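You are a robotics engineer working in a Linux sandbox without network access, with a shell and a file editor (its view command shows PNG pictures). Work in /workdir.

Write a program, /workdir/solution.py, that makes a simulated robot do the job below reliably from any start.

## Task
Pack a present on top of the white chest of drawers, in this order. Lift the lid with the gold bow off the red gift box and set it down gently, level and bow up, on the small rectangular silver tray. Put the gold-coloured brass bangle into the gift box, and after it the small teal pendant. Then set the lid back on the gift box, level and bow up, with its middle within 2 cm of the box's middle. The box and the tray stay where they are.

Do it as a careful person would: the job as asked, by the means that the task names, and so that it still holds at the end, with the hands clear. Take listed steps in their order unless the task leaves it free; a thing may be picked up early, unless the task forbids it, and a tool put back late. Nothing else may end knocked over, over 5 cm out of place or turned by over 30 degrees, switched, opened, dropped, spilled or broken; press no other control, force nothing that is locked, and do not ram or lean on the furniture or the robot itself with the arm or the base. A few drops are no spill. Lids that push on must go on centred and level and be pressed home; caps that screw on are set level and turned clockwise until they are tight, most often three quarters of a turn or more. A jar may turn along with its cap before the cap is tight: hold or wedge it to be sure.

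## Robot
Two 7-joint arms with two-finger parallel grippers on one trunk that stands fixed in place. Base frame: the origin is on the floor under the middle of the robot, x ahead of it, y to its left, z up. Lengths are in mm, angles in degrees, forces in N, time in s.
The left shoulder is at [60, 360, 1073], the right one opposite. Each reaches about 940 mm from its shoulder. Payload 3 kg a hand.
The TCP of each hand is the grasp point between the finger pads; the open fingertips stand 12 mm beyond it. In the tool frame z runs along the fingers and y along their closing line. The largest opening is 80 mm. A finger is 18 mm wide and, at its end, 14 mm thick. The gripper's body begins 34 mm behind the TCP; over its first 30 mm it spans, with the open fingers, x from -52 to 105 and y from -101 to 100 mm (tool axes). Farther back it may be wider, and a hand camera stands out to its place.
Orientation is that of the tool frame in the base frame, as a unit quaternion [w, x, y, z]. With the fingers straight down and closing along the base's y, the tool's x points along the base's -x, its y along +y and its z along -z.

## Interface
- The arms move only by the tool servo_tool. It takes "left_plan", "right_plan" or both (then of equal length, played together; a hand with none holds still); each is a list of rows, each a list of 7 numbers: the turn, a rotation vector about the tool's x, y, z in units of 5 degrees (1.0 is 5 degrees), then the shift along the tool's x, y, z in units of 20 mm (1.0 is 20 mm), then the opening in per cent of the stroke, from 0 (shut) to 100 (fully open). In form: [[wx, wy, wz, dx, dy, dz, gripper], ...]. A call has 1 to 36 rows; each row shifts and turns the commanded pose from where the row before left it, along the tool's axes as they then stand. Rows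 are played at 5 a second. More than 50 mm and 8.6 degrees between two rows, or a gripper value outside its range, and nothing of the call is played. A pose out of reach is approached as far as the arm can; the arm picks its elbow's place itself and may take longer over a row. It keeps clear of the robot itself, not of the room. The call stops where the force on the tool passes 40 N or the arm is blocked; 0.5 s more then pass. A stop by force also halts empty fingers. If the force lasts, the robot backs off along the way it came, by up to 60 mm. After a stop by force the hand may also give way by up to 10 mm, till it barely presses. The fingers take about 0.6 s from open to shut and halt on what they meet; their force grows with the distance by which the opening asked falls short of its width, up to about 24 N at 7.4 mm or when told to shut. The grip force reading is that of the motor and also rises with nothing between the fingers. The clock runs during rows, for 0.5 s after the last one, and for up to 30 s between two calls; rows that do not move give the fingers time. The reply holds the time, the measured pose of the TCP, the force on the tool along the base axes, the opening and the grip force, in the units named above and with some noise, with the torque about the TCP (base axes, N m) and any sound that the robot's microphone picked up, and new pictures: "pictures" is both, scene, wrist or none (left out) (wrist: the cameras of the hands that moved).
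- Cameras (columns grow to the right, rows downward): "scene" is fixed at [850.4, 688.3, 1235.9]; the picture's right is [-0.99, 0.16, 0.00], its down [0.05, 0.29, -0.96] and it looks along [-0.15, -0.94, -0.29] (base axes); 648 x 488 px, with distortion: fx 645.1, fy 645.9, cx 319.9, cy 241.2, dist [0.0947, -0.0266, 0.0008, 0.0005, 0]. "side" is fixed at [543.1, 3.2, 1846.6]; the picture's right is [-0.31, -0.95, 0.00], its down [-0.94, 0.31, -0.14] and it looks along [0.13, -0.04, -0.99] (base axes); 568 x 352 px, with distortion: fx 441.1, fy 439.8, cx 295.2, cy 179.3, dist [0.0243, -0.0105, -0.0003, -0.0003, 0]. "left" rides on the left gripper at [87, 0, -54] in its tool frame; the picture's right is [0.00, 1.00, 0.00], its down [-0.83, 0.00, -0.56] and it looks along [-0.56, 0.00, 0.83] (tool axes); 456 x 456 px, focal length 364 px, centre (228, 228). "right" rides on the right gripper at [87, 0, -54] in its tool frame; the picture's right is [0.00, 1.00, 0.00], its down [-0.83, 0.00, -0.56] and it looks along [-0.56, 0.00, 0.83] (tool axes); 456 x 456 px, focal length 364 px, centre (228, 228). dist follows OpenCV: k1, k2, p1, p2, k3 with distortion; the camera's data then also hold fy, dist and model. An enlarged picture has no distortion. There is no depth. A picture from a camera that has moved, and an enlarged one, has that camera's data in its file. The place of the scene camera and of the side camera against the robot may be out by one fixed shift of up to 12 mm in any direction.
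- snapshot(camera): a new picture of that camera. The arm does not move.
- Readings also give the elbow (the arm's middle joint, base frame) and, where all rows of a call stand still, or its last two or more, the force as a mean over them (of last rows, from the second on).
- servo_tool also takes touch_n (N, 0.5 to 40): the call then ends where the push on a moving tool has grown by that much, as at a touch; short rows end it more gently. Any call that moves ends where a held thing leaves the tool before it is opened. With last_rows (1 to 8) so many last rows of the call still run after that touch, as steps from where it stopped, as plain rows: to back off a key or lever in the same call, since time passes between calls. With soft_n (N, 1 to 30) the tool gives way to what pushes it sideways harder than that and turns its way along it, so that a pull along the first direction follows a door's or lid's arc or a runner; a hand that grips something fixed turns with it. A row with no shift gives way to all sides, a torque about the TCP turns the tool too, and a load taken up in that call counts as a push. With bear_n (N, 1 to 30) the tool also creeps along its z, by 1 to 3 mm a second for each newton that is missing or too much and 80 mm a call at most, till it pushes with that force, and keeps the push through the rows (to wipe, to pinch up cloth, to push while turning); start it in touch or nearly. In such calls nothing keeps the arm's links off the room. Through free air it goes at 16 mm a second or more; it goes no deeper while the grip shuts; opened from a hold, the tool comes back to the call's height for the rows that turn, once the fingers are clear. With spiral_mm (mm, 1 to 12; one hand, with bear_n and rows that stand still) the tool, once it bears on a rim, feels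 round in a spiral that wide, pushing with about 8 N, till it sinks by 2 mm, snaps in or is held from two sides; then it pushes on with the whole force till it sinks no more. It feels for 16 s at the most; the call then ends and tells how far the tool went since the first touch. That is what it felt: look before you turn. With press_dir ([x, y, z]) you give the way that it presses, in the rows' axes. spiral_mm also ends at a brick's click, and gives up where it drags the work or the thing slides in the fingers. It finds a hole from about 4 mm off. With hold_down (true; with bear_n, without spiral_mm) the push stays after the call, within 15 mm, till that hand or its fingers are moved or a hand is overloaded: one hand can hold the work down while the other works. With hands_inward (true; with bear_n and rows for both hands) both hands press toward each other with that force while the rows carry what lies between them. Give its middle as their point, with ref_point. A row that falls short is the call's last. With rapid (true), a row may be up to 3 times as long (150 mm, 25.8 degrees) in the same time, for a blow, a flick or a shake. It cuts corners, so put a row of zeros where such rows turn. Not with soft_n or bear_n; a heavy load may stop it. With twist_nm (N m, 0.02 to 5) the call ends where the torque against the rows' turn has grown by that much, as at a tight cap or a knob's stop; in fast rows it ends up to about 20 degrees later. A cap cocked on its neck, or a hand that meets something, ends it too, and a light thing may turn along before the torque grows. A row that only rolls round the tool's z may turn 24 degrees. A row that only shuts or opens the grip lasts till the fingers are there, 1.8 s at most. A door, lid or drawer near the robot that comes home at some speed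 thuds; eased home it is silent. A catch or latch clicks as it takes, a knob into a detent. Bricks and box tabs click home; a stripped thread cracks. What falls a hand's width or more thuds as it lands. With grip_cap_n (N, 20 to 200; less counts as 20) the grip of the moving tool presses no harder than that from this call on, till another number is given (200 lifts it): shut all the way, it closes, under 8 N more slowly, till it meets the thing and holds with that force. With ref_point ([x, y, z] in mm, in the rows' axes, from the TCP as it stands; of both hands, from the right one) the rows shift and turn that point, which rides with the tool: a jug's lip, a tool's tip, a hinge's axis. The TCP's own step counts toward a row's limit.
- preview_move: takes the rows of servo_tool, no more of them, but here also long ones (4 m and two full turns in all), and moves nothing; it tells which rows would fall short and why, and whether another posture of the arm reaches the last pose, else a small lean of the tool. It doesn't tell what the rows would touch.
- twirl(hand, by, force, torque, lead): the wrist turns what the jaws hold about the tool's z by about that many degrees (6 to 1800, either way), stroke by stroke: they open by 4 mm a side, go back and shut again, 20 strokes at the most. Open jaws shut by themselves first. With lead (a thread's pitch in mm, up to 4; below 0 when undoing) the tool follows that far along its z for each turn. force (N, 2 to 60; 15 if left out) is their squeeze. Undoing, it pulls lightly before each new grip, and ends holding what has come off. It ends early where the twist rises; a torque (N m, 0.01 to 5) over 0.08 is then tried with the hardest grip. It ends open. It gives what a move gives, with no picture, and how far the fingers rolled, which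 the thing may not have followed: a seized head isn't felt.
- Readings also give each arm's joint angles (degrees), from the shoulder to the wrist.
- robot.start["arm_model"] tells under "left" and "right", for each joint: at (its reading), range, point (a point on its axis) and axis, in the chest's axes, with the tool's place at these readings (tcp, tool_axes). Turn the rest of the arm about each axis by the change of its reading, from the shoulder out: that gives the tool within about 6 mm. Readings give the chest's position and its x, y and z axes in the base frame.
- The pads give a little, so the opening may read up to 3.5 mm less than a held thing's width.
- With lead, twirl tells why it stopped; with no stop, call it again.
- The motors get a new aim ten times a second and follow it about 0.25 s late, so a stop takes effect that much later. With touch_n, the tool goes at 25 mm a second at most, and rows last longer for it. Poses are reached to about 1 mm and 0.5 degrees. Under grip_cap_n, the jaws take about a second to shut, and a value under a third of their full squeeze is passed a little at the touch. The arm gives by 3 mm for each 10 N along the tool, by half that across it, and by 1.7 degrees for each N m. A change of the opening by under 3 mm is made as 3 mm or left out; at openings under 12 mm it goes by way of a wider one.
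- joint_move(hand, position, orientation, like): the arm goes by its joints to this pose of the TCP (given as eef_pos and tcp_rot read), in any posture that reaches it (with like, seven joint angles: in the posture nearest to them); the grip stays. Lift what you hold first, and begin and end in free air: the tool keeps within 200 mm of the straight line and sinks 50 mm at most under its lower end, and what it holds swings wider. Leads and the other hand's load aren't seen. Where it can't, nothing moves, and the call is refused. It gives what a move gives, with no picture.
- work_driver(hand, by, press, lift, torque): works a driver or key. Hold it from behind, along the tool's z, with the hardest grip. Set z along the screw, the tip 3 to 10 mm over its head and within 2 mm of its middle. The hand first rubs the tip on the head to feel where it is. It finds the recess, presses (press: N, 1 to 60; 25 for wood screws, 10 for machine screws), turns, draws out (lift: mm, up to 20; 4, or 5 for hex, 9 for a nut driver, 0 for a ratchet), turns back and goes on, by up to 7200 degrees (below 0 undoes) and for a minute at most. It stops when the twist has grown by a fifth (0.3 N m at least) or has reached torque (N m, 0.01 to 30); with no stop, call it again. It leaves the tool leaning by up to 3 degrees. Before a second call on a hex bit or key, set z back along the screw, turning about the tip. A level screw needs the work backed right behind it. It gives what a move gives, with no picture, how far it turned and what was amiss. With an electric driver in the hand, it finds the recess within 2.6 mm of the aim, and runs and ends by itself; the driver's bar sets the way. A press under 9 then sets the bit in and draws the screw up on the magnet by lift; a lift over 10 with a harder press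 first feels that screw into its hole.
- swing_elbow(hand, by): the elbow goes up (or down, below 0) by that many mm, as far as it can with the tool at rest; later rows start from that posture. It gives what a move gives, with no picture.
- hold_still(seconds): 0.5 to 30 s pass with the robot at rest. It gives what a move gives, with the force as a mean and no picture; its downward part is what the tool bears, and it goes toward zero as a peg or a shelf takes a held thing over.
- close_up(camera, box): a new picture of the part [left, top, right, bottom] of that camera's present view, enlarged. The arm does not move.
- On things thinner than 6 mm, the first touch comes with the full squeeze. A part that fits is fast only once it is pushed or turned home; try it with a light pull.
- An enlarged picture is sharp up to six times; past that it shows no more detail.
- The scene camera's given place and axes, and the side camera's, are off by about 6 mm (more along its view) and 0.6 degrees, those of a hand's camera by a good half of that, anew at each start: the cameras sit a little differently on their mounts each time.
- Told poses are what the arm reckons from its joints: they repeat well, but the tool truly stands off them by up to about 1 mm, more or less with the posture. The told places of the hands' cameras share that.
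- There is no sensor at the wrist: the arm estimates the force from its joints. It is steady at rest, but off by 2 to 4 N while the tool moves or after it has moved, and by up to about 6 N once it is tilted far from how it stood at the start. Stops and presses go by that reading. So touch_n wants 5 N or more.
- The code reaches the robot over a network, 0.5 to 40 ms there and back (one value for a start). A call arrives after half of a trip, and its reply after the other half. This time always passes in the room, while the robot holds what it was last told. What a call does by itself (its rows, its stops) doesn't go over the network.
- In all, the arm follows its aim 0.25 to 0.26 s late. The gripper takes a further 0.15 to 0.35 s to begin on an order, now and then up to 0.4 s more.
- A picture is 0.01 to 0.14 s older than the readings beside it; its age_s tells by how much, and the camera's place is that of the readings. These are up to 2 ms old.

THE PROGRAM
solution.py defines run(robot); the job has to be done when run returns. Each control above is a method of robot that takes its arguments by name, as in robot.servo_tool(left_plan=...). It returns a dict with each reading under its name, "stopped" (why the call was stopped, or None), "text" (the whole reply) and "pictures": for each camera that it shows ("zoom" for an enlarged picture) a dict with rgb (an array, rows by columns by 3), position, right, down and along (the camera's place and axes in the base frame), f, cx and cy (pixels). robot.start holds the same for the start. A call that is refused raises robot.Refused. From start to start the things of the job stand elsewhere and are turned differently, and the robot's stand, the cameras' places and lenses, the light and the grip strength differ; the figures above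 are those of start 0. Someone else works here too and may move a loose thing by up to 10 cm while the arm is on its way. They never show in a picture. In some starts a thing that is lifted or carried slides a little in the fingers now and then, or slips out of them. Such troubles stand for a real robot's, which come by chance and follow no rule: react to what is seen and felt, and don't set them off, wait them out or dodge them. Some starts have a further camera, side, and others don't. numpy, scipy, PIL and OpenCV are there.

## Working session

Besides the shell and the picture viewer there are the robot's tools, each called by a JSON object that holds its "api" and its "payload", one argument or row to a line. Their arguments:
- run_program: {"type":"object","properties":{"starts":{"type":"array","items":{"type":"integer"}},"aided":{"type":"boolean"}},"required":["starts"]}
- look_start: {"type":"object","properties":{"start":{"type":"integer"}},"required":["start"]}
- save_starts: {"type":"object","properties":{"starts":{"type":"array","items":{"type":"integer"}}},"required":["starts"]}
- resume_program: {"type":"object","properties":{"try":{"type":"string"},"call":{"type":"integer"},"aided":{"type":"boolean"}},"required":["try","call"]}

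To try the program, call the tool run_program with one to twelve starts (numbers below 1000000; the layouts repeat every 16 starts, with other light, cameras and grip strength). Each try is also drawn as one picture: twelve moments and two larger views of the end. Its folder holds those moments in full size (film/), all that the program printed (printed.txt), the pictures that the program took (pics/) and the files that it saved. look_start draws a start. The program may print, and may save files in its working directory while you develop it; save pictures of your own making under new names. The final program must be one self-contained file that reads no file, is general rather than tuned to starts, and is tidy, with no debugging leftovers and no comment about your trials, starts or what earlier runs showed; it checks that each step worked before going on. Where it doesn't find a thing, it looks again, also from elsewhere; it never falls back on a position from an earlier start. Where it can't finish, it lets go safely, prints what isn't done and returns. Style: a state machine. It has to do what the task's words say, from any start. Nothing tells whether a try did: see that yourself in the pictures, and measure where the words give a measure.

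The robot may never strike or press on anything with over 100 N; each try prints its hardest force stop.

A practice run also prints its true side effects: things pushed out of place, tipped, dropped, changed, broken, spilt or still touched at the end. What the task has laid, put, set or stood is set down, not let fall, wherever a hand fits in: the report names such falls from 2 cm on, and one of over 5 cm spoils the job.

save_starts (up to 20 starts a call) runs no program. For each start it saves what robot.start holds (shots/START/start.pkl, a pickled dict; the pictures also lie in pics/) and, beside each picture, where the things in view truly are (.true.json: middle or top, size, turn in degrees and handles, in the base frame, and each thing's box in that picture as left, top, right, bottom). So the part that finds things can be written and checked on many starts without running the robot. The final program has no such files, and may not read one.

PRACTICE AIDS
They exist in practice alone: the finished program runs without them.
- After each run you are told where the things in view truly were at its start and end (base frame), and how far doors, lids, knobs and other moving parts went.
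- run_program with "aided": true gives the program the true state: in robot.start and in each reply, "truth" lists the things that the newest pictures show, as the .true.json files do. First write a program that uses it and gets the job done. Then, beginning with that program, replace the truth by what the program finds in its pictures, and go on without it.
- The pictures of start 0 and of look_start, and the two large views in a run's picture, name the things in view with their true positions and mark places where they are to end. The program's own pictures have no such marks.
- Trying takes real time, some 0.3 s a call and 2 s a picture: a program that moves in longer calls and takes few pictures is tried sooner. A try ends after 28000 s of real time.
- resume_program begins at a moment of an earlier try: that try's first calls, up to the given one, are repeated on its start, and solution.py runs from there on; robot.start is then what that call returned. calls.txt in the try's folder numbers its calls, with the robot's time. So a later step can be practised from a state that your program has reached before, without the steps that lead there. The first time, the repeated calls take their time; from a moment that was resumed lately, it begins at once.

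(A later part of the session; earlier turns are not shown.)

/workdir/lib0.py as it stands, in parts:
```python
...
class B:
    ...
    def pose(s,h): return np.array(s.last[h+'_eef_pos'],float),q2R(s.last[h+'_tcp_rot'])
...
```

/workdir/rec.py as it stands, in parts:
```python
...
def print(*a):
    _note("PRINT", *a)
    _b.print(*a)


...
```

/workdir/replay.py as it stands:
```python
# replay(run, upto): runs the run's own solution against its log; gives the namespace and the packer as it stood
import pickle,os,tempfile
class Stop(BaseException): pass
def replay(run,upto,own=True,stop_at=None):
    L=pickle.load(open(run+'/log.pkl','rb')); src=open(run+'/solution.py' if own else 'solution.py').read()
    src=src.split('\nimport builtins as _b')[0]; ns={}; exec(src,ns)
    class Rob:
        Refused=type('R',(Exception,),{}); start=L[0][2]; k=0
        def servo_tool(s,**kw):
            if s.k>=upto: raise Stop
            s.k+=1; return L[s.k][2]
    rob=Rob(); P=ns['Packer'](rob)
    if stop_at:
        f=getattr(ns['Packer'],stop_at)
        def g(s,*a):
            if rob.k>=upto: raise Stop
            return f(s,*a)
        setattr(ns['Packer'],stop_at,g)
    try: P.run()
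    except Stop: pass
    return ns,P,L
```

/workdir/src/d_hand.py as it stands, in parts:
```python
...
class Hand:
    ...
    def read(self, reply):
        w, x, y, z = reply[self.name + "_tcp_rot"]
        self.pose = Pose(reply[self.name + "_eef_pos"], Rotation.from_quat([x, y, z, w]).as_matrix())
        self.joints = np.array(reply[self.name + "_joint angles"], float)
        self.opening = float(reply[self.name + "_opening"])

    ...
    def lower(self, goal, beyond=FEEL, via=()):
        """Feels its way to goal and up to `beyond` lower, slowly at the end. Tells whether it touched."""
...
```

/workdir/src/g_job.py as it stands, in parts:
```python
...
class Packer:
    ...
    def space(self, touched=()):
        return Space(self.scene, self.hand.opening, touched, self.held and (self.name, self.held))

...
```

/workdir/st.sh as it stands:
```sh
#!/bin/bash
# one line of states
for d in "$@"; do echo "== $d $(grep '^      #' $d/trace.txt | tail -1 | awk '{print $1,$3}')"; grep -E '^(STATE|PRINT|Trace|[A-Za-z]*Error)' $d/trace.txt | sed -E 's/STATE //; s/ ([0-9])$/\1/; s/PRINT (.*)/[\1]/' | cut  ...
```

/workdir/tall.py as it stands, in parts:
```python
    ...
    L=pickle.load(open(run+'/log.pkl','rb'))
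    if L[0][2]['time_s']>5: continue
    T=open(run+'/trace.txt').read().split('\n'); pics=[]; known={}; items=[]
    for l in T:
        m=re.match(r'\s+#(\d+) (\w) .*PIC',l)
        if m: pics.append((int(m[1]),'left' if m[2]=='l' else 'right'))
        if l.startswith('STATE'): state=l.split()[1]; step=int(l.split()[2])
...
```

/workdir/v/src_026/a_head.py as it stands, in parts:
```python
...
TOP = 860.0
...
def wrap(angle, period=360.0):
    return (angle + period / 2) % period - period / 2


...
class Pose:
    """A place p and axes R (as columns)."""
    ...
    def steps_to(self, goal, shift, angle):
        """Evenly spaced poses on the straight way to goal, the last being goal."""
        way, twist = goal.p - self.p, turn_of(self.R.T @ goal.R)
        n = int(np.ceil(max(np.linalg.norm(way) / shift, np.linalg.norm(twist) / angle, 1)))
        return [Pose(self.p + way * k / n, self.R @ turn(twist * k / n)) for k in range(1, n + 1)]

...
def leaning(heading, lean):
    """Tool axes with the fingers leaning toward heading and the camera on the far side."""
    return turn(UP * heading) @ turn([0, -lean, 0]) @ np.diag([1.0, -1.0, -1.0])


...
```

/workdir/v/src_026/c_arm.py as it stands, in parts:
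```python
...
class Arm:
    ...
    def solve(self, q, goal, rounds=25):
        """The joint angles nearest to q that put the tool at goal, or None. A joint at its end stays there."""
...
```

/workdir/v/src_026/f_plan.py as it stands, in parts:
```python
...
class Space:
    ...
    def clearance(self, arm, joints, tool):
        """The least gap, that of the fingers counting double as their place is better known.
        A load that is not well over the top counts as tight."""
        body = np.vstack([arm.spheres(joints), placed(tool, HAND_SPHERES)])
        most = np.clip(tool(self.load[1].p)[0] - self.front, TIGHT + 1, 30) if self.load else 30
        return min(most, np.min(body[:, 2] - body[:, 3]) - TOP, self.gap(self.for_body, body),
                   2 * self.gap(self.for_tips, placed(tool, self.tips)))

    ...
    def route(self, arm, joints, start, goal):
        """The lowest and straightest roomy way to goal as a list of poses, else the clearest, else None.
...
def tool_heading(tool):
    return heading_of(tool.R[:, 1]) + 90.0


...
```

{"api": "resume_program", "payload": {
  "try": "runs/027_start139",
  "call": 35
}}

```text
start 139: the program ran to its end; ended at 209 s after 97 calls; force stops 0; side effects: gift box was pushed out of place; picture: runs/030_start139/film.png
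truly, at the start (base frame, mm): box lid middle [799.0, -23.0, 892.0], turned -180.0 degrees; silver tray top [873.0, 98.0, 864.0], turned -171.0 degrees; brass bangle middle [890.0, -223.0, 868.0], turned 72.0 degrees; gift box middle [799.0, -23.0, 876.0], turned -180.0 degrees; teal resin pendant middle [662.0, 37.0, 863.0], turned 101.0 degrees; rubber stamp middle [670.0, -248.0, 899.0], turned -90.0 degrees; kitchen scale tare button middle [634.0, 225.0, 879.0], slid to -0.0 (shut 0.0, open 2.0); ink pad middle [720.0, -368.0, 868.0], turned -90.0 degrees; kitchen scale middle [720.0, 280.0, 869.0], turned -90.0 degrees; bottom left small parts cabinet drawer middle [965.0, 96.0, 1160.0], slid to 0.0 (shut 0.0, open 125.0); middle left small parts cabinet drawer middle [965.0, 96.0, 1257.0], slid to 0.0 (shut 0.0, open 125.0); bottom second small parts cabinet drawer middle [965.0, -1.0, 1160.0], slid to 0.0 (shut 0.0, open 125.0); middle second small parts cabinet drawer middle [965.0, -1.0, 1257.0], slid to 0.0 (shut 0.0, open 125.0); silver display tray middle [873.0, 98.0, 864.0], turned -171.0 degrees; top left small parts cabinet drawer middle [965.0, 96.0, 1354.0], slid to 0.0 (shut 0.0, open 125.0); black key ring middle [966.0, -1.0, 1328.0], turned 180.0 degrees
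truly, at the end (base frame, mm): box lid middle [878.0, 106.0, 895.0], turned 169.0 degrees; silver tray top [859.0, 95.0, 864.0], turned -171.0 degrees; brass bangle middle [890.0, -223.0, 868.0], turned 72.0 degrees; gift box middle [764.0, 64.0, 882.0], turned 160.0 degrees; teal resin pendant middle [662.0, 37.0, 863.0], turned 101.0 degrees; silver display tray middle [859.0, 95.0, 864.0], turned -171.0 degrees; order card middle [970.0, 200.0, 860.0], turned -180.0 degrees; kitchen scale middle [720.0, 280.0, 869.0], turned -90.0 degrees; bottom left small parts cabinet drawer middle [965.0, 96.0, 1160.0], slid to 0.0 (shut 0.0, open 125.0); bottom second small parts cabinet drawer middle [965.0, -1.0, 1160.0], slid to 0.0 (shut 0.0, open 125.0); top chest drawer middle [741.0, -50.0, 730.0], slid to 0.0 (shut 0.0, open 373.0); order card middle [970.0, 340.0, 860.0], turned -180.0 degrees; bottom third small parts cabinet drawer middle [965.0, -98.0, 1160.0], slid to 0.0 (shut 0.0, open 125.0); ink pad middle [720.0, -368.0, 868.0], turned -90.0 degrees; middle left small parts cabinet drawer middle [965.0, 96.0, 1257.0], slid to 0.0 (shut 0.0, open 125.0); rubber stamp middle [670.0, -248.0, 899.0], turned -90.0 degrees
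truly, parts that move: kitchen scale tare button slides from 0 (shut) to 2 (open) mm: -0 at the start, -0 to -0 on the way, -0 at the end; bottom left small parts cabinet drawer slides from 0 (shut) to 125 (open) mm: 0 at the start, 0 to 0 on the way, 0 at the end; middle left small parts cabinet drawer slides from 0 (shut) to 125 (open) mm: 0 at the start, 0 to 0 on the way, 0 at the end; bottom second small parts cabinet drawer slides from 0 (shut) to 125 (open) mm: 0 at the start, 0 to 0 on the way, 0 at the end; middle second small parts cabinet drawer slides from 0 (shut) to 125 (open) mm: 0 at the start, 0 to 0 on the way, 0 at the end; top left small parts cabinet drawer slides from 0 (shut) to 125 (open) mm: 0 at the start, 0 to 0 on the way, 0 at the end; top chest drawer slides from 0 (shut) to 373 (open) mm: 0 at the start, 0 to 0 on the way, 0 at the end; bottom third small parts cabinet drawer slides from 0 (shut) to 125 (open) mm: 0 at the start, 0 to 0 on the way, 0 at the end
Setback: no clear way
Setback: the lid stopped short of its seat
Setback: the lid stopped short of its seat
Setback: the lid stopped short of its seat
Setback: no clear way
Setback: no clear way
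Setback: no clear way
Setback: no clear way
Setback: no clear way
Setback: no clear way
Setback: no clear way
Setback: no clear way
Setback: no clear way
Setback: no clear way
Setback: no clear way
Setback: no clear way
Setback: no clear way
Setback: no clear way
Setback: no clear way
Setback: no clear way
Setback: no clear way
Setback: no clear way
Setback: no clear way
Not done: the bangle into the box; the pendant into the box; the lid onto the box
```

```bash
cd /workdir && ./st.sh runs/030_start139 | cut -c1-900; awk '/STATE grasp 0/{f=1} f' runs/030_start139/trace.txt | cut -c1-190 | head -32; grep "locate lid" runs/030_start139/trace.txt | cut -c1-70 | head; awk '/STATE approach 0/{n++} n>=2' runs/029_start139/trace.txt | cut -c1-190 | tail -22
```

```text
== runs/030_start139 #96 t=209
survey0 choose0 approach0 [Setback: no clear way] recover0 search0 choose0 approach0 grasp0 carry0 set_down0 [Setback: the lid stopped short of its seat] recover0 carry0 set_down0 [Setback: the lid stopped short of its seat] recover0 carry0 set_down0 [Setback: the lid stopped short of its seat] recover0 carry0 set_down0 check0 choose0 approach1 [Setback: no clear way] recover1 search1 [Setback: no clear way] recover1 search1 [Setback: no clear way] recover1 search1 [Setback: no clear way] recover1 search1 [Setback: no clear way] recover1 search1 [Setback: no clear way] recover1 search1 [Setback: no clear way] recover1 search1 [Setback: no clear way] recover1 search1 [Setback: no clear way] recover1 search1 [Setback: no clear way] recover1 search1 [Setback: no clear way] recover1 search1 [Setback: no clear way] recover1 search1 [Setback: no clear way] recover1 search1 [Setback: no clear w
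STATE grasp 0
      #30 l t=118 n=2 [810.5, -21.4, 956.6] op 37.8 F[-2, 0, -1] q[21, 56, 14, 56, -27, 52, -134] 
      #31 l t=122 n=16 [810.0, -20.8, 929.2] op 37.8 F[-2, -1, 0] q[21, 58, 13, 57, -28, 51, -133] 
      #32 l t=123 n=2 [809.9, -20.7, 929.3] op 17.6 F[-3, -1, 1] q[21, 58, 13, 57, -28, 51, -133] 
      #33 l t=128 n=20 [798.9, -23.9, 920.8] op 17.3 F[0, -1, 4] q[27, 51, 3, 72, -41, 34, -116] 
      #34 l t=129 n=3 [798.7, -23.3, 939.0] op 17.3 F[0, -1, -1] q[26, 49, 4, 72, -40, 35, -118] 
      #35 l t=130 n=3 [798.1, -23.5, 959.0] op 17.3 F[-2, -1, 0] q[26, 48, 5, 72, -39, 37, -119] 
      #36 l t=130 n=1 [798.2, -23.6, 959.0] op 17.3 F[-2, -1, 0] q[26, 48, 5, 72, -39, 37, -119] PIC 
    still_held True held [-29.6  -1.1  37.6]   nfit 2 [795.2, -22.4, 911.2] yaw -1.1 tilt 6.4 1.00 0.36 | [795.2, -22.4, 911.2] yaw -1.1 tilt 6.3 1.00 0.35
STATE carry 0
      #37 l t=133 n=8 [782.1, 129.6, 960.1] op 17.3 F[-1, -1, 1] q[-5, 36, 21, 103, -42, 4, -152] 
      #38 l t=134 n=1 [783.8, 130.5, 956.2] op 17.3 F[0, -2, 3] q[-5, 37, 20, 102, -42, 4, -151] 
      #39 l t=135 n=1 [784.1, 130.7, 955.7] op 17.3 F[-1, -1, 3] q[-5, 37, 20, 102, -42, 4, -151] PIC 
    still_held True held [-29.5  -1.1  37. ]   nfit 2 [785.8, 130.1, 908.4] yaw -27.0 tilt 1.0 0.98 0.48 | [785.8, 130.1, 908.3] yaw -27.0 tilt 0.9 0.98 0.48
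STATE set_down 0
      #40 l t=136 n=5 [870.9, 98.1, 955.9] op 17.3 F[0, 0, 1] q[-2, 53, 26, 75, -38, 16, -160] 
      #41 l t=137 n=1 [871.8, 96.1, 937.3] op 17.3 F[-2, -1, 2] q[-2, 55, 25, 74, -39, 15, -160] 
      #42 l t=138 n=1 [871.9, 96.2, 937.2] op 17.3 F[-1, -2, 5] q[-2, 55, 25, 74, -39, 14, -160] PIC 
    still_held True held [-35.5   0.3  26.7]   nfit 2 [873.0, 94.7, 894.8] yaw -22.6 tilt 3.2 0.24 0.44 | [863.0, 97.5, 893.7] yaw -26.7 tilt 15.2 0.99 0.38
      #43 l t=144 n=29 [873.2, 96.5, 939.4] op 17.3 F[0, 2, 14] q[39, 61, -26, 61, -44, 42, -87] 
      #44 l t=146 n=29 [873.7, 96.3, 939.7] op 17.3 F[2, 0, 7] q[39, 61, -26, 61, -44, 42, -86] STOP stopped in row 4 (left hand): the force on the tool changed by as much as was asked; the 
PRINT Setback: the lid stopped short of its seat
STATE recover 0
      #45 l t=146 n=1 [872.4, 96.1, 940.3] op 17.3 F[0, 2, 7] q[39, 60, -26, 61, -44, 42, -86] PIC 
    still_held True held [-36.   -1.7  25.1]   nfit 2 [872.3, 98.2, 896.4] yaw 27.2 tilt 3.5 1.00 0.38 | [872.3, 98.2, 896.4] yaw 27.2 tilt 3.5 1.00 0.38
      #46 l t=148 n=2 [872.8, 94.9, 950.1] op 17.3 F[-1, 0, 1] q[39, 60, -26, 61, -44, 42, -87] 
STATE carry 0
      #47 l t=149 n=1 [872.8, 94.6, 952.7] op 17.3 F[-2, -2, 2] q[39, 59, -26, 61, -44, 42, -87] 
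      #48 l t=151 n=8 [760.3, 104.8, 951.2] op 17.3 F[0, -1, 1] q[43, 38, -30, 91, -139, 3, -17] 
      #49 l t=152 n=1 [761.0, 104.2, 951.2] op 17.3 F[-1, 0, 1] q[43, 38, -30, 91, -139, 3, -17] PIC 
    still_held True held [-35.6  -0.1  24.8]   nfit 2 [764.1, 103.0, 907.9] yaw -11.0 tilt 1.9 1.00 0.35 | [764.1, 103.0, 907.9] yaw -11.0 tilt 1.9 1.00 0.35
STATE set_down 0
    locate lid -> [803.5, -23.3, 873.0] yaw 0.7 tilt 2.3   nfit 2 [803
    locate lid -> [800.8, -22.7, 880.7] yaw 1.8 tilt 12.9   nfit 2 [80
    locate lid -> [800.9, -23.5, 880.9] yaw 1.8 tilt 12.9   nfit 2 [80
    locate lid -> [801.0, -22.6, 880.6] yaw 1.8 tilt 12.6   nfit 2 [80
    locate lid -> [801.2, -23.1, 881.2] yaw 2.2 tilt 13.8   nfit 2 [80
    locate lid -> [880.4, 105.8, 869.0] yaw -10.7 tilt 0.0   nfit 4 [8
      #24 l t=110 n=2 [765.7, -4.1, 969.4] op 37.8 F[0, 0, 1] q[7, 41, 25, 88, -30, 26, -162] 
      #25 l t=112 n=5 [764.6, -28.1, 985.3] op 37.8 F[-2, 1, 0] q[22, 44, 13, 71, -30, 51, -129] 
      #26 l t=113 n=1 [764.7, -27.9, 985.2] op 37.8 F[-2, 1, 0] q[22, 44, 13, 71, -30, 51, -129] PIC 
    locate lid -> [801.0, -22.6, 880.9] yaw 1.8 tilt 12.6   nfit 2 [801.0, -22.6, 880.9] yaw 1.8 tilt 12.6 0.78 1.00 | [800.9, -19.5, 866.0] yaw 1.6 tilt 0.0 0.18 1.00
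      #27 l t=114 n=2 [809.0, -22.3, 969.5] op 37.8 F[-2, 1, 2] q[22, 55, 13, 55, -28, 55, -134] 
      #28 l t=114 n=1 [810.1, -22.1, 957.2] op 37.8 F[-1, -1, 1] q[22, 56, 12, 55, -29, 54, -133] 
      #29 l t=115 n=1 [810.0, -22.2, 957.0] op 37.8 F[-2, -1, 0] q[22, 56, 12, 55, -29, 54, -133] PIC 
    locate lid -> [801.2, -22.8, 880.9] yaw 2.1 tilt 13.3   nfit 2 [801.2, -22.8, 880.9] yaw 2.1 tilt 13.3 0.74 0.60 | [800.8, -20.0, 866.0] yaw 1.9 tilt 0.0 0.30 0.74
PRINT lid [801.2, -22.8, 880.9] yaw 2.1 tilt 13.3
      #30 l t=116 n=1 [810.0, -22.6, 957.3] op 37.8 F[-2, 0, -2] q[22, 56, 13, 55, -28, 54, -134] 
      #31 l t=120 n=17 [810.6, -20.8, 930.0] op 37.8 F[-1, 0, 1] q[22, 58, 12, 56, -28, 52, -132] 
      #32 l t=121 n=2 [810.8, -21.8, 930.4] op 17.3 F[-3, -1, 2] q[22, 58, 12, 55, -28, 52, -132] 
      #33 l t=126 n=19 [799.0, -21.9, 920.1] op 17.3 F[0, -2, 2] q[27, 51, 3, 73, -41, 33, -116] 
PRINT 6 None [801.2, -21.7, 869.7] yaw 2.2 tilt 0.2 [-0.5, -1.7, 1.6] 17.3
      #34 l t=126 n=1 [798.9, -22.3, 920.3] op 17.3 F[-1, -2, 2] q[27, 51, 3, 73, -41, 33, -116] PIC 
    still_held True held [-28.4  -1.1  40.9]   nfit 2 [799.1, -21.1, 870.5] yaw -0.7 tilt 2.5 1.00 0.32 | [799.1, -21.2, 870.5] yaw -0.7 tilt 2.5 1.00 0.32
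PRINT    seen [799.1, -21.1, 870.5] yaw -0.7 tilt 2.5
      #35 l t=128 n=2 [798.4, -22.3, 920.0] op 38.2 F[0, -1, 2] q[27, 51, 3, 73, -41, 33, -116] 
      #36 l t=129 n=6 [798.2, -22.2, 960.3] op 38.2 F[-2, -1, 0] q[26, 47, 4, 73, -40, 36, -118] 
      #37 l t=130 n=1 [798.2, -22.4, 960.3] op 38.2 F[-2, -1, 0] q[26, 47, 4, 73, -40, 36, -118] PIC 
    locate lid -> [798.8, -22.2, 866.0] yaw -0.8 tilt 0.0   nfit 2 [796.5, -22.4, 869.1] yaw -0.8 tilt 5.7 0.84 0.56 | [798.8, -22.2, 866.2] yaw -0.8 tilt 0.0 0.75 0.69
PRINT [798.8, -22.2, 866.0] yaw -0.8 tilt 0.0
```

View /workdir/runs/030_start139/film.png

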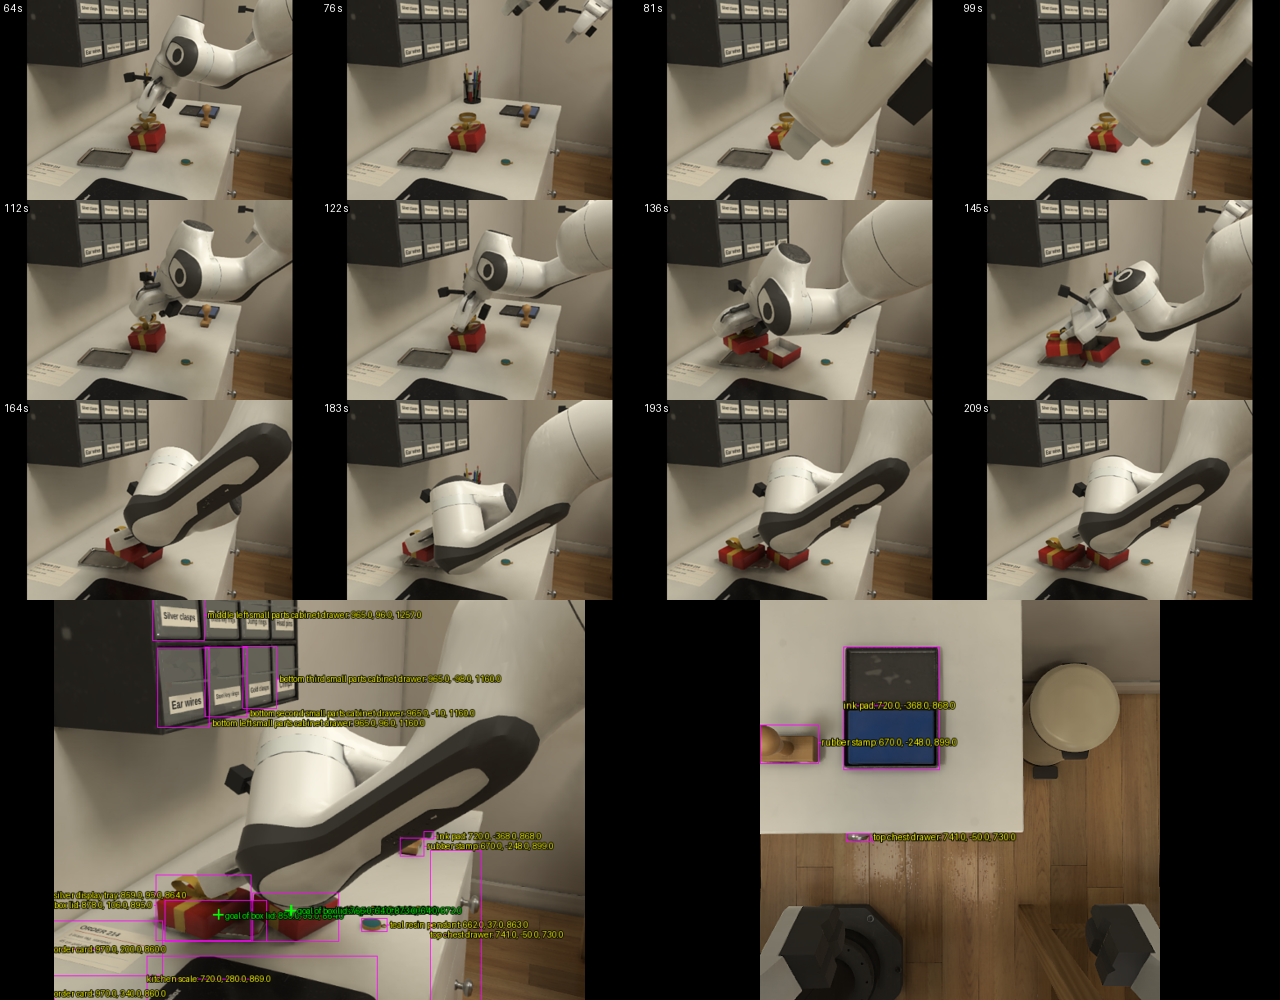

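```bash
cd /workdir && cat src/c_arm.py; awk '/STATE check 0/{f=1} f' runs/030_start139/trace.txt | cut -c1-170 | head -24; grep -B8 "STATE check 0" runs/030_start139/trace.txt | cut -c1-170; grep -c "no clear" runs/0[12]*/trace.txt | grep -v ":0"
```

```text
# ---------------------------------------------------------------- the arms' shape and reach

def beads(a, b, radius, spacing):
    """Spheres (x, y, z, radius) along a line."""
    a, b = np.array([*a, radius], float), np.array([*b, radius], float)
    return np.linspace(a, b, int(np.linalg.norm(a - b) / spacing) + 2)


def hand_spheres():
    """The gripper's body, the block and the camera beside it, and the flange."""
    parts = [beads((x, -92, z), (x, 92, z), 10, 9)
             for x, z in ((-10, -44), (10, -44), (-16, -62), (16, -62), (-20, -82), (20, -82))]
    parts += [beads((x, -25, z), (x, 25, z), 3, 6) for x in (-49, -35) for z in (-47, -64, -81)]
    parts += [beads((0, -70, -100), (0, 70, -100), 33, 20), beads((0, 0, -120), (0, 0, -160), 46, 20),
              beads((0, -62, -128), (0, 62, -128), 38, 20), beads((30, 0, -94), (85, 0, -72), 8, 9),
              beads((92, -5, -66), (92, 5, -66), 20, 10)]
    return np.vstack(parts)


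def finger_spheres(opening):
    profile = [(2, 10), (12, 10), (12, -5), (24, -23), (24, -34)]
    one = np.vstack([beads((x, a[0], a[1]), (x, b[0], b[1]), 2, 4)
                     for a, b in zip(profile, profile[1:]) for x in (-7.5, 7.5)])
    one[:, 1] += opening / 2
    return np.vstack([one, one * [1, -1, 1, 1]])


HAND_SPHERES = hand_spheres()
STRETCHED = 36.0


class Arm:
    """One arm's kinematics, from the model that the robot gives of itself."""

    def __init__(self, hand, start):
        model = start["arm_model"][hand]
        chest = Pose(start["chest position"], np.array(start["chest axes"], float).T)
        self.hand = hand
        self.zero = np.array(model["at"], float)
        self.low, self.high = np.array(model["range"], float).T
        self.points = chest(np.array(model["point"], float))
        self.axes = np.array(model["axis"], float) @ chest.R.T
        self.axes /= np.linalg.norm(self.axes, axis=1, keepdims=True)
        self.tool = chest @ Pose(model["tcp"], Rotation.from_matrix(
            np.array(model["tool_axes"], float).T).as_matrix())
        self.shoulder = self.points[0]
        self.forearm, self.wrist = self._link_spheres()

    def _link_spheres(self):
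        """Forearm and wrist at the model's own joint angles. The forearm bows to the inner side."""
        centre, back = self.points[5], -self.tool.R[:, 2]
        along = self.axes[4] * np.sign(self.axes[4] @ (centre - self.points[3]))
        inner = np.cross(along, back)
        inner *= SIDE[self.hand] / np.linalg.norm(inner)
        forearm = np.vstack([
            beads(centre + 45 * inner, centre + 66 * inner, 53, 20),
            beads(centre + 90 * inner - 30 * along, centre + 85 * inner - 130 * along, 40, 25),
            beads(centre + 55 * inner - 170 * along, centre + 25 * inner - 205 * along, 45, 25),
            beads(centre - 230 * along, centre - 330 * along, 58, 35)])
        top = self.points[6] + back * ((centre - self.points[6]) @ back)
        wrist = np.vstack([beads(centre - 15 * inner, centre + 20 * inner, 50, 20),
                           beads(centre - 12 * inner, top - 12 * inner, 48, 25),
                           beads(top - 40 * back, top + 50 * back, 48, 25)])
        return forearm, wrist

    def links(self, q):
        """How each link has moved from where the model has it."""
        moves, move = [], Pose(np.zeros(3))
        for point, axis, angle in zip(self.points, self.axes, q - self.zero):
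            R = turn(axis * angle)
            move = move @ Pose(point - R @ point, R)
            moves.append(move)
        return moves

    def solve(self, q, goal, rounds=25):
        """The joint angles nearest to q that put the tool at goal, or None. A joint at its end stays there."""
        q = np.array(q, float)
        if np.linalg.norm(goal.p - self.shoulder) > 980:
            return None
        for _ in range(rounds):
            moves = self.links(q)
            tool = moves[-1] @ self.tool
            twist = cv2.Rodrigues(goal.R @ tool.R.T)[0].ravel()
            error = np.concatenate([goal.p - tool.p, 300 * twist])
            if np.linalg.norm(error) < 0.5:
                return q if q[3] > STRETCHED else None
            axes = np.array([m.R @ a for m, a in zip(moves, self.axes)])
            points = np.array([m(p) for m, p in zip(moves, self.points)])
            J = np.vstack([np.cross(axes, tool.p - points).T, 300 * axes.T])
            for _ in range(2):
                step = np.degrees(J.T @ np.linalg.solve(J @ J.T + 20 * np.eye(6), error))
                J *= np.where(step > 0, q < self.high, q > self.low)
            q = np.clip(q + step * 25 / max(np.abs(step).max(), 25), self.low, self.high)
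        return None

    def slack(self, q):
        """How far the nearest joint is from its end, the stretched elbow counting as one."""
        return min(np.min(q - self.low) - 8, np.min(self.high - q) - 8, q[3] - STRETCHED)

    def spheres(self, q):
        moves = self.links(q)
        return np.vstack([placed(moves[4], self.forearm), placed(moves[5], self.wrist)])


def placed(pose, spheres):
    return np.column_stack([pose(spheres[:, :3]), spheres[:, 3]])
STATE check 0
      #77 l t=192 n=1 [868.7, 98.5, 952.9] op 37.4 F[-2, 1, 0] q[18, 54, -10, 64, -104, -4, -69] 
      #78 l t=193 n=2 [824.6, 106.2, 952.4] op 37.4 F[-2, -2, 1] q[14, 45, 0, 77, -131, 2, -47] 
      #79 l t=193 n=1 [823.9, 105.9, 953.2] op 37.4 F[-3, -1, 2] q[15, 45, -1, 77, -131, 2, -48] PIC 
    locate lid -> [880.4, 105.8, 869.0] yaw -10.7 tilt 0.0   nfit 4 [880.3, 105.9, 869.8] yaw -10.6 tilt 0.6 0.78 0.83 | [880.4, 105.8, 869.5] yaw -10.7 tilt 0.0 0.79 0.8
STATE choose 0
    plan bangle right score 25 lean 25 head 0
STATE approach 1
PRINT Setback: no clear way
STATE recover 1
      #80 l t=196 n=1 [823.9, 105.9, 953.2] op 37.4 F[-3, -1, 2] q[15, 45, -1, 77, -131, 2, -48] 
STATE search 1
PRINT Setback: no clear way
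STATE recover 1
      #81 l t=196 n=1 [823.9, 105.9, 953.2] op 37.4 F[-3, -1, 2] q[15, 45, -1, 77, -131, 2, -48] 
STATE search 1
PRINT Setback: no clear way
STATE recover 1
      #82 l t=197 n=1 [823.9, 105.9, 953.2] op 37.4 F[-3, -1, 2] q[15, 45, -1, 77, -131, 2, -48] 
STATE search 1
PRINT Setback: no clear way
STATE recover 1
      #83 l t=198 n=1 [823.9, 105.9, 953.2] op 37.4 F[-3, -1, 2] q[15, 45, -1, 77, -131, 2, -48] 
STATE search 1
      #70 l t=182 n=5 [869.0, 97.4, 951.0] op 15.5 F[-2, 0, 0] q[18, 54, -9, 65, -101, -3, -72] 
      #71 l t=183 n=1 [868.0, 97.0, 930.7] op 15.5 F[-1, 0, 2] q[18, 56, -9, 64, -108, -2, -66] 
      #72 l t=184 n=1 [868.4, 97.5, 930.9] op 15.5 F[0, 0, 0] q[18, 56, -9, 64, -107, -2, -66] PIC 
    still_held True held [-34.    0.1  26. ]   nfit 2 [874.0, 96.8, 888.5] yaw -11.6 tilt 0.6 0.99 0.40 | [874.0, 96.8, 888.5] yaw -11.6 tilt 0.6 0.99 0.40
      #73 l t=185 n=1 [868.2, 96.3, 931.7] op 15.5 F[-2, -2, 1] q[17, 56, -8, 63, -110, -2, -64] 
      #74 l t=188 n=26 [867.7, 98.0, 913.1] op 15.5 F[0, -1, 3] q[16, 58, -6, 61, -116, -1, -59] STOP stopped in row 14 (left hand): the force on the tool changed by as m
      #75 l t=190 n=2 [868.7, 97.9, 912.9] op 37.8 F[-1, 0, 1] q[16, 58, -5, 60, -117, -1, -58] 
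      #76 l t=191 n=3 [868.7, 97.5, 932.8] op 37.4 F[-2, -2, 1] q[17, 56, -8, 62, -111, -3, -63] 
STATE check 0
runs/010_start22/trace.txt:1
runs/013_start41/trace.txt:1
runs/021_start102/trace.txt:1
runs/023_start118/trace.txt:1
runs/024_start125/trace.txt:1
runs/028_start139/trace.txt:2
runs/029_start139/trace.txt:1
```

```bash
cd /workdir && cat > t30.py <<'EOF'
from replay import *
ns,P,L=replay('runs/030_start139',80,stop_at='recover'); globals().update(ns)
h=P.hand; print(h.joints,h.arm.low,h.arm.high)
sp=P.space(); goal=Pose([640,260,TOP+230],leaning(0,35))
print('lean',180-h.pose.tilt,'head',wrap(tool_heading(h.pose)),'now',sp.clearance(h.arm,h.joints,h.pose),'there',h.arm.solve(h.joints,goal))
q=h.joints
for t in h.pose.steps_to(goal,18,6):
    q=h.arm.solve(q,t)
    if q is None: print('none'); break
    print(q.round(),round(sp.clearance(h.arm,q,t),1))
for r in ('023_start118','024_start125','021_start102'):
    T=open('runs/%s/trace.txt'%r).read().split('\n'); k=[i for i,l in enumerate(T) if 'no clear' in l.lower()][0]
    print('\n'.join(l[:150] for l in T[k-4:k+3]))
EOF
OMP_NUM_THREADS=1 python3 t30.py 2>&1 | tail -60
```

```text
Traceback (most recent call last):
  File "/workdir/t30.py", line 2, in <module>
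    ns,P,L=replay('runs/030_start139',80,stop_at='recover'); globals().update(ns)
           ~~~~~~^^^^^^^^^^^^^^^^^^^^^^^^^^^^^^^^^^^^^^^^^^
  File "/workdir/replay.py", line 19, in replay
    try: P.run()
         ~~~~~^^
  File "<string>", line 1274, in run
  File "<string>", line 1302, in survey
  File "<string>", line 780, in look
KeyError: 'left'
```

```bash
cd /workdir && python3 - <<'EOF'
s=open('replay.py').read()
s=s.replace("    if stop_at:\n","    if L[0][2]['time_s']>5:\n        P.unfold=P.survey\n        for h in P.hands: h.easy_posture=h.joints\n    if stop_at:\n")
open('replay.py','w').write(s)
EOF
OMP_NUM_THREADS=1 python3 t30.py 2>&1 | tail -60
```

```text
Setback: no clear way
Setback: the lid stopped short of its seat
Setback: the lid stopped short of its seat
Setback: the lid stopped short of its seat
Setback: no clear way
Setback: no clear way
[  14.8   44.8   -1.    76.8 -130.6    2.   -47.6] [-164.  -99. -164.    6. -164.  -33. -209.] [164.  99. 164. 174. 164. 179. 119.]
lean 59.84087401454164 head -11.834462702134886 now 30 there None
[  16.   42.   -4.   81. -128.    1.  -49.] 30
[  18.   39.   -7.   84. -124.   -1.  -51.] 30
[  21.   36.  -11.   88. -120.   -3.  -54.] 30
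[  25.   34.  -17.   91. -114.   -5.  -57.] 30
[  31.   32.  -26.   95. -105.   -9.  -63.] 30
[ 48.  37. -49.  98. -96. -19. -63.] 30
[  52.   38.  -56.   97. -103.  -23.  -54.] 30
[  56.   38.  -60.   97. -106.  -26.  -49.] 30
[  58.   38.  -64.   98. -110.  -29.  -45.] 30
[  60.   38.  -68.   98. -112.  -31.  -42.] 30
[  62.   37.  -69.   98. -117.  -33.  -38.] 30
[  61.   33.  -67.   98. -127.  -33.  -30.] 30
[  59.   29.  -63.   97. -138.  -33.  -22.] 30
[  54.   24.  -54.   96. -153.  -33.  -10.] 30
none
      #50 r t=96 n=5 [884.6, -211.5, 946.6] op 80.0 F[1, -2, 1] q[3, 48, 9, 77, -53, 23, -120] 
      #51 r t=98 n=1 [885.2, -211.5, 921.8] op 80.0 F[0, -1, 1] q[4, 51, 7, 76, -55, 20, -116] 
      #52 r t=99 n=1 [885.2, -211.7, 923.0] op 80.0 F[1, -1, 1] q[4, 50, 7, 76, -55, 20, -117] PIC 
    locate bangle -> [938.5, -270.5, 860.0] yaw -0.0 tilt 0.0   nfit 2 [938.5, -270.3, 859.6] yaw -1.0 tilt 0.7 0.97 1.00 | [938.5, -270.5, 859.3] yaw
PRINT Setback: no clear way
STATE recover 1
      #53 r t=102 n=3 [885.2, -212.1, 942.2] op 80.0 F[1, -2, 0] q[3, 49, 8, 77, -54, 22, -118] 
      #319 r t=584 n=10 [694.7, -139.8, 971.7] op 79.7 F[-3, -1, 1] q[52, 29, -28, 102, -37, 52, -74] 
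      #320 r t=584 n=1 [695.5, -140.9, 953.6] op 79.7 F[-1, -2, 2] q[52, 31, -28, 103, -37, 50, -73] 
      #321 r t=585 n=1 [695.4, -140.8, 953.3] op 79.7 F[-1, -1, 2] q[52, 31, -28, 103, -37, 50, -73] PIC 
    locate bangle -> [771.7, -165.2, 876.4] yaw 40.4 tilt 31.1   nfit 2 [771.7, -165.2, 876.4] yaw 38.0 tilt 31.1 1.00 1.00 | [774.7, -168.4, 860.0] y
PRINT Setback: no clear way
STATE recover 1
      #322 r t=587 n=1 [695.4, -140.8, 953.4] op 79.7 F[-1, -1, 2] q[52, 31, -28, 103, -37, 50, -73] 
      #51 r t=93 n=1 [885.7, -212.0, 923.4] op 80.0 F[-1, -2, 2] q[6, 50, 4, 77, -52, 19, -118] 
      #52 r t=94 n=1 [885.3, -211.8, 922.6] op 80.0 F[-1, -2, 1] q[6, 50, 4, 77, -51, 19, -118] PIC 
        truth [('lid', [892.0, 114.0, 895.0], 166.0, [869.0, 921.0]), ('bangle', [937.0, -270.0, 868.0], -102.0, [860.0, 876.0]), ('box', [808.0, -27.
    locate bangle -> [938.1, -269.9, 860.0] yaw 0.0 tilt 0.0   nfit 2 [938.1, -269.8, 859.9] yaw 0.9 tilt 0.5 0.97 1.00 | [938.1, -269.9, 859.7] yaw 0
PRINT Setback: no clear way
STATE recover 1
      #53 r t=96 n=3 [885.4, -211.7, 942.9] op 80.0 F[-1, -1, 1] q[6, 48, 5, 77, -50, 20, -120] 
```

```bash
cd /workdir && cat > t30.py <<'EOF'
from replay import *
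ns,P,L=replay('runs/030_start139',80,stop_at='recover'); globals().update(ns)
h=P.hand; sp=P.space()
for x,y,z,R in product((600,640,700),(260,h.pose.p[1]),(230,170),(0,1,2)):
    goal=Pose([x,y,TOP+z],[leaning(0,35),h.pose.R,leaning(0,60)][R])
    w=sp.route(h.arm,h.joints,h.pose,goal)
    print(x,round(y),z,R,w and len(w))
EOF
OMP_NUM_THREADS=1 python3 t30.py 2>&1 | tail -36 | paste - - -; grep -h -A1 "joint_move" runs/0[12]*/calls.txt | head -5;  grep -c "joint_move" runs/0[12]*/calls.txt | grep -v ":0"
```

```text
600 260 230 0 2	600 260 230 1 2	600 260 230 2 2
600 260 170 0 2	600 260 170 1 2	600 260 170 2 2
600 106 230 0 2	600 106 230 1 2	600 106 230 2 2
600 106 170 0 2	600 106 170 1 2	600 106 170 2 2
640 260 230 0 None	640 260 230 1 2	640 260 230 2 2
640 260 170 0 2	640 260 170 1 2	640 260 170 2 2
640 106 230 0 2	640 106 230 1 2	640 106 230 2 2
640 106 170 0 2	640 106 170 1 2	640 106 170 2 2
700 260 230 0 None	700 260 230 1 2	700 260 230 2 2
700 260 170 0 None	700 260 170 1 2	700 260 170 2 2
700 106 230 0 2	700 106 230 1 2	700 106 230 2 2
700 106 170 0 2	700 106 170 1 2	700 106 170 2 2
170 256.4 s joint_move
--
236 378.5 s joint_move
--
106 215.5 s joint_move
runs/012_start22/calls.txt:1
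runs/020_start65/calls.txt:1
runs/021_start98/calls.txt:3
runs/024_start124/calls.txt:1
runs/024_start125/calls.txt:1
runs/024_start129/calls.txt:1
runs/025_start121/calls.txt:1
runs/026_start131/calls.txt:1
```

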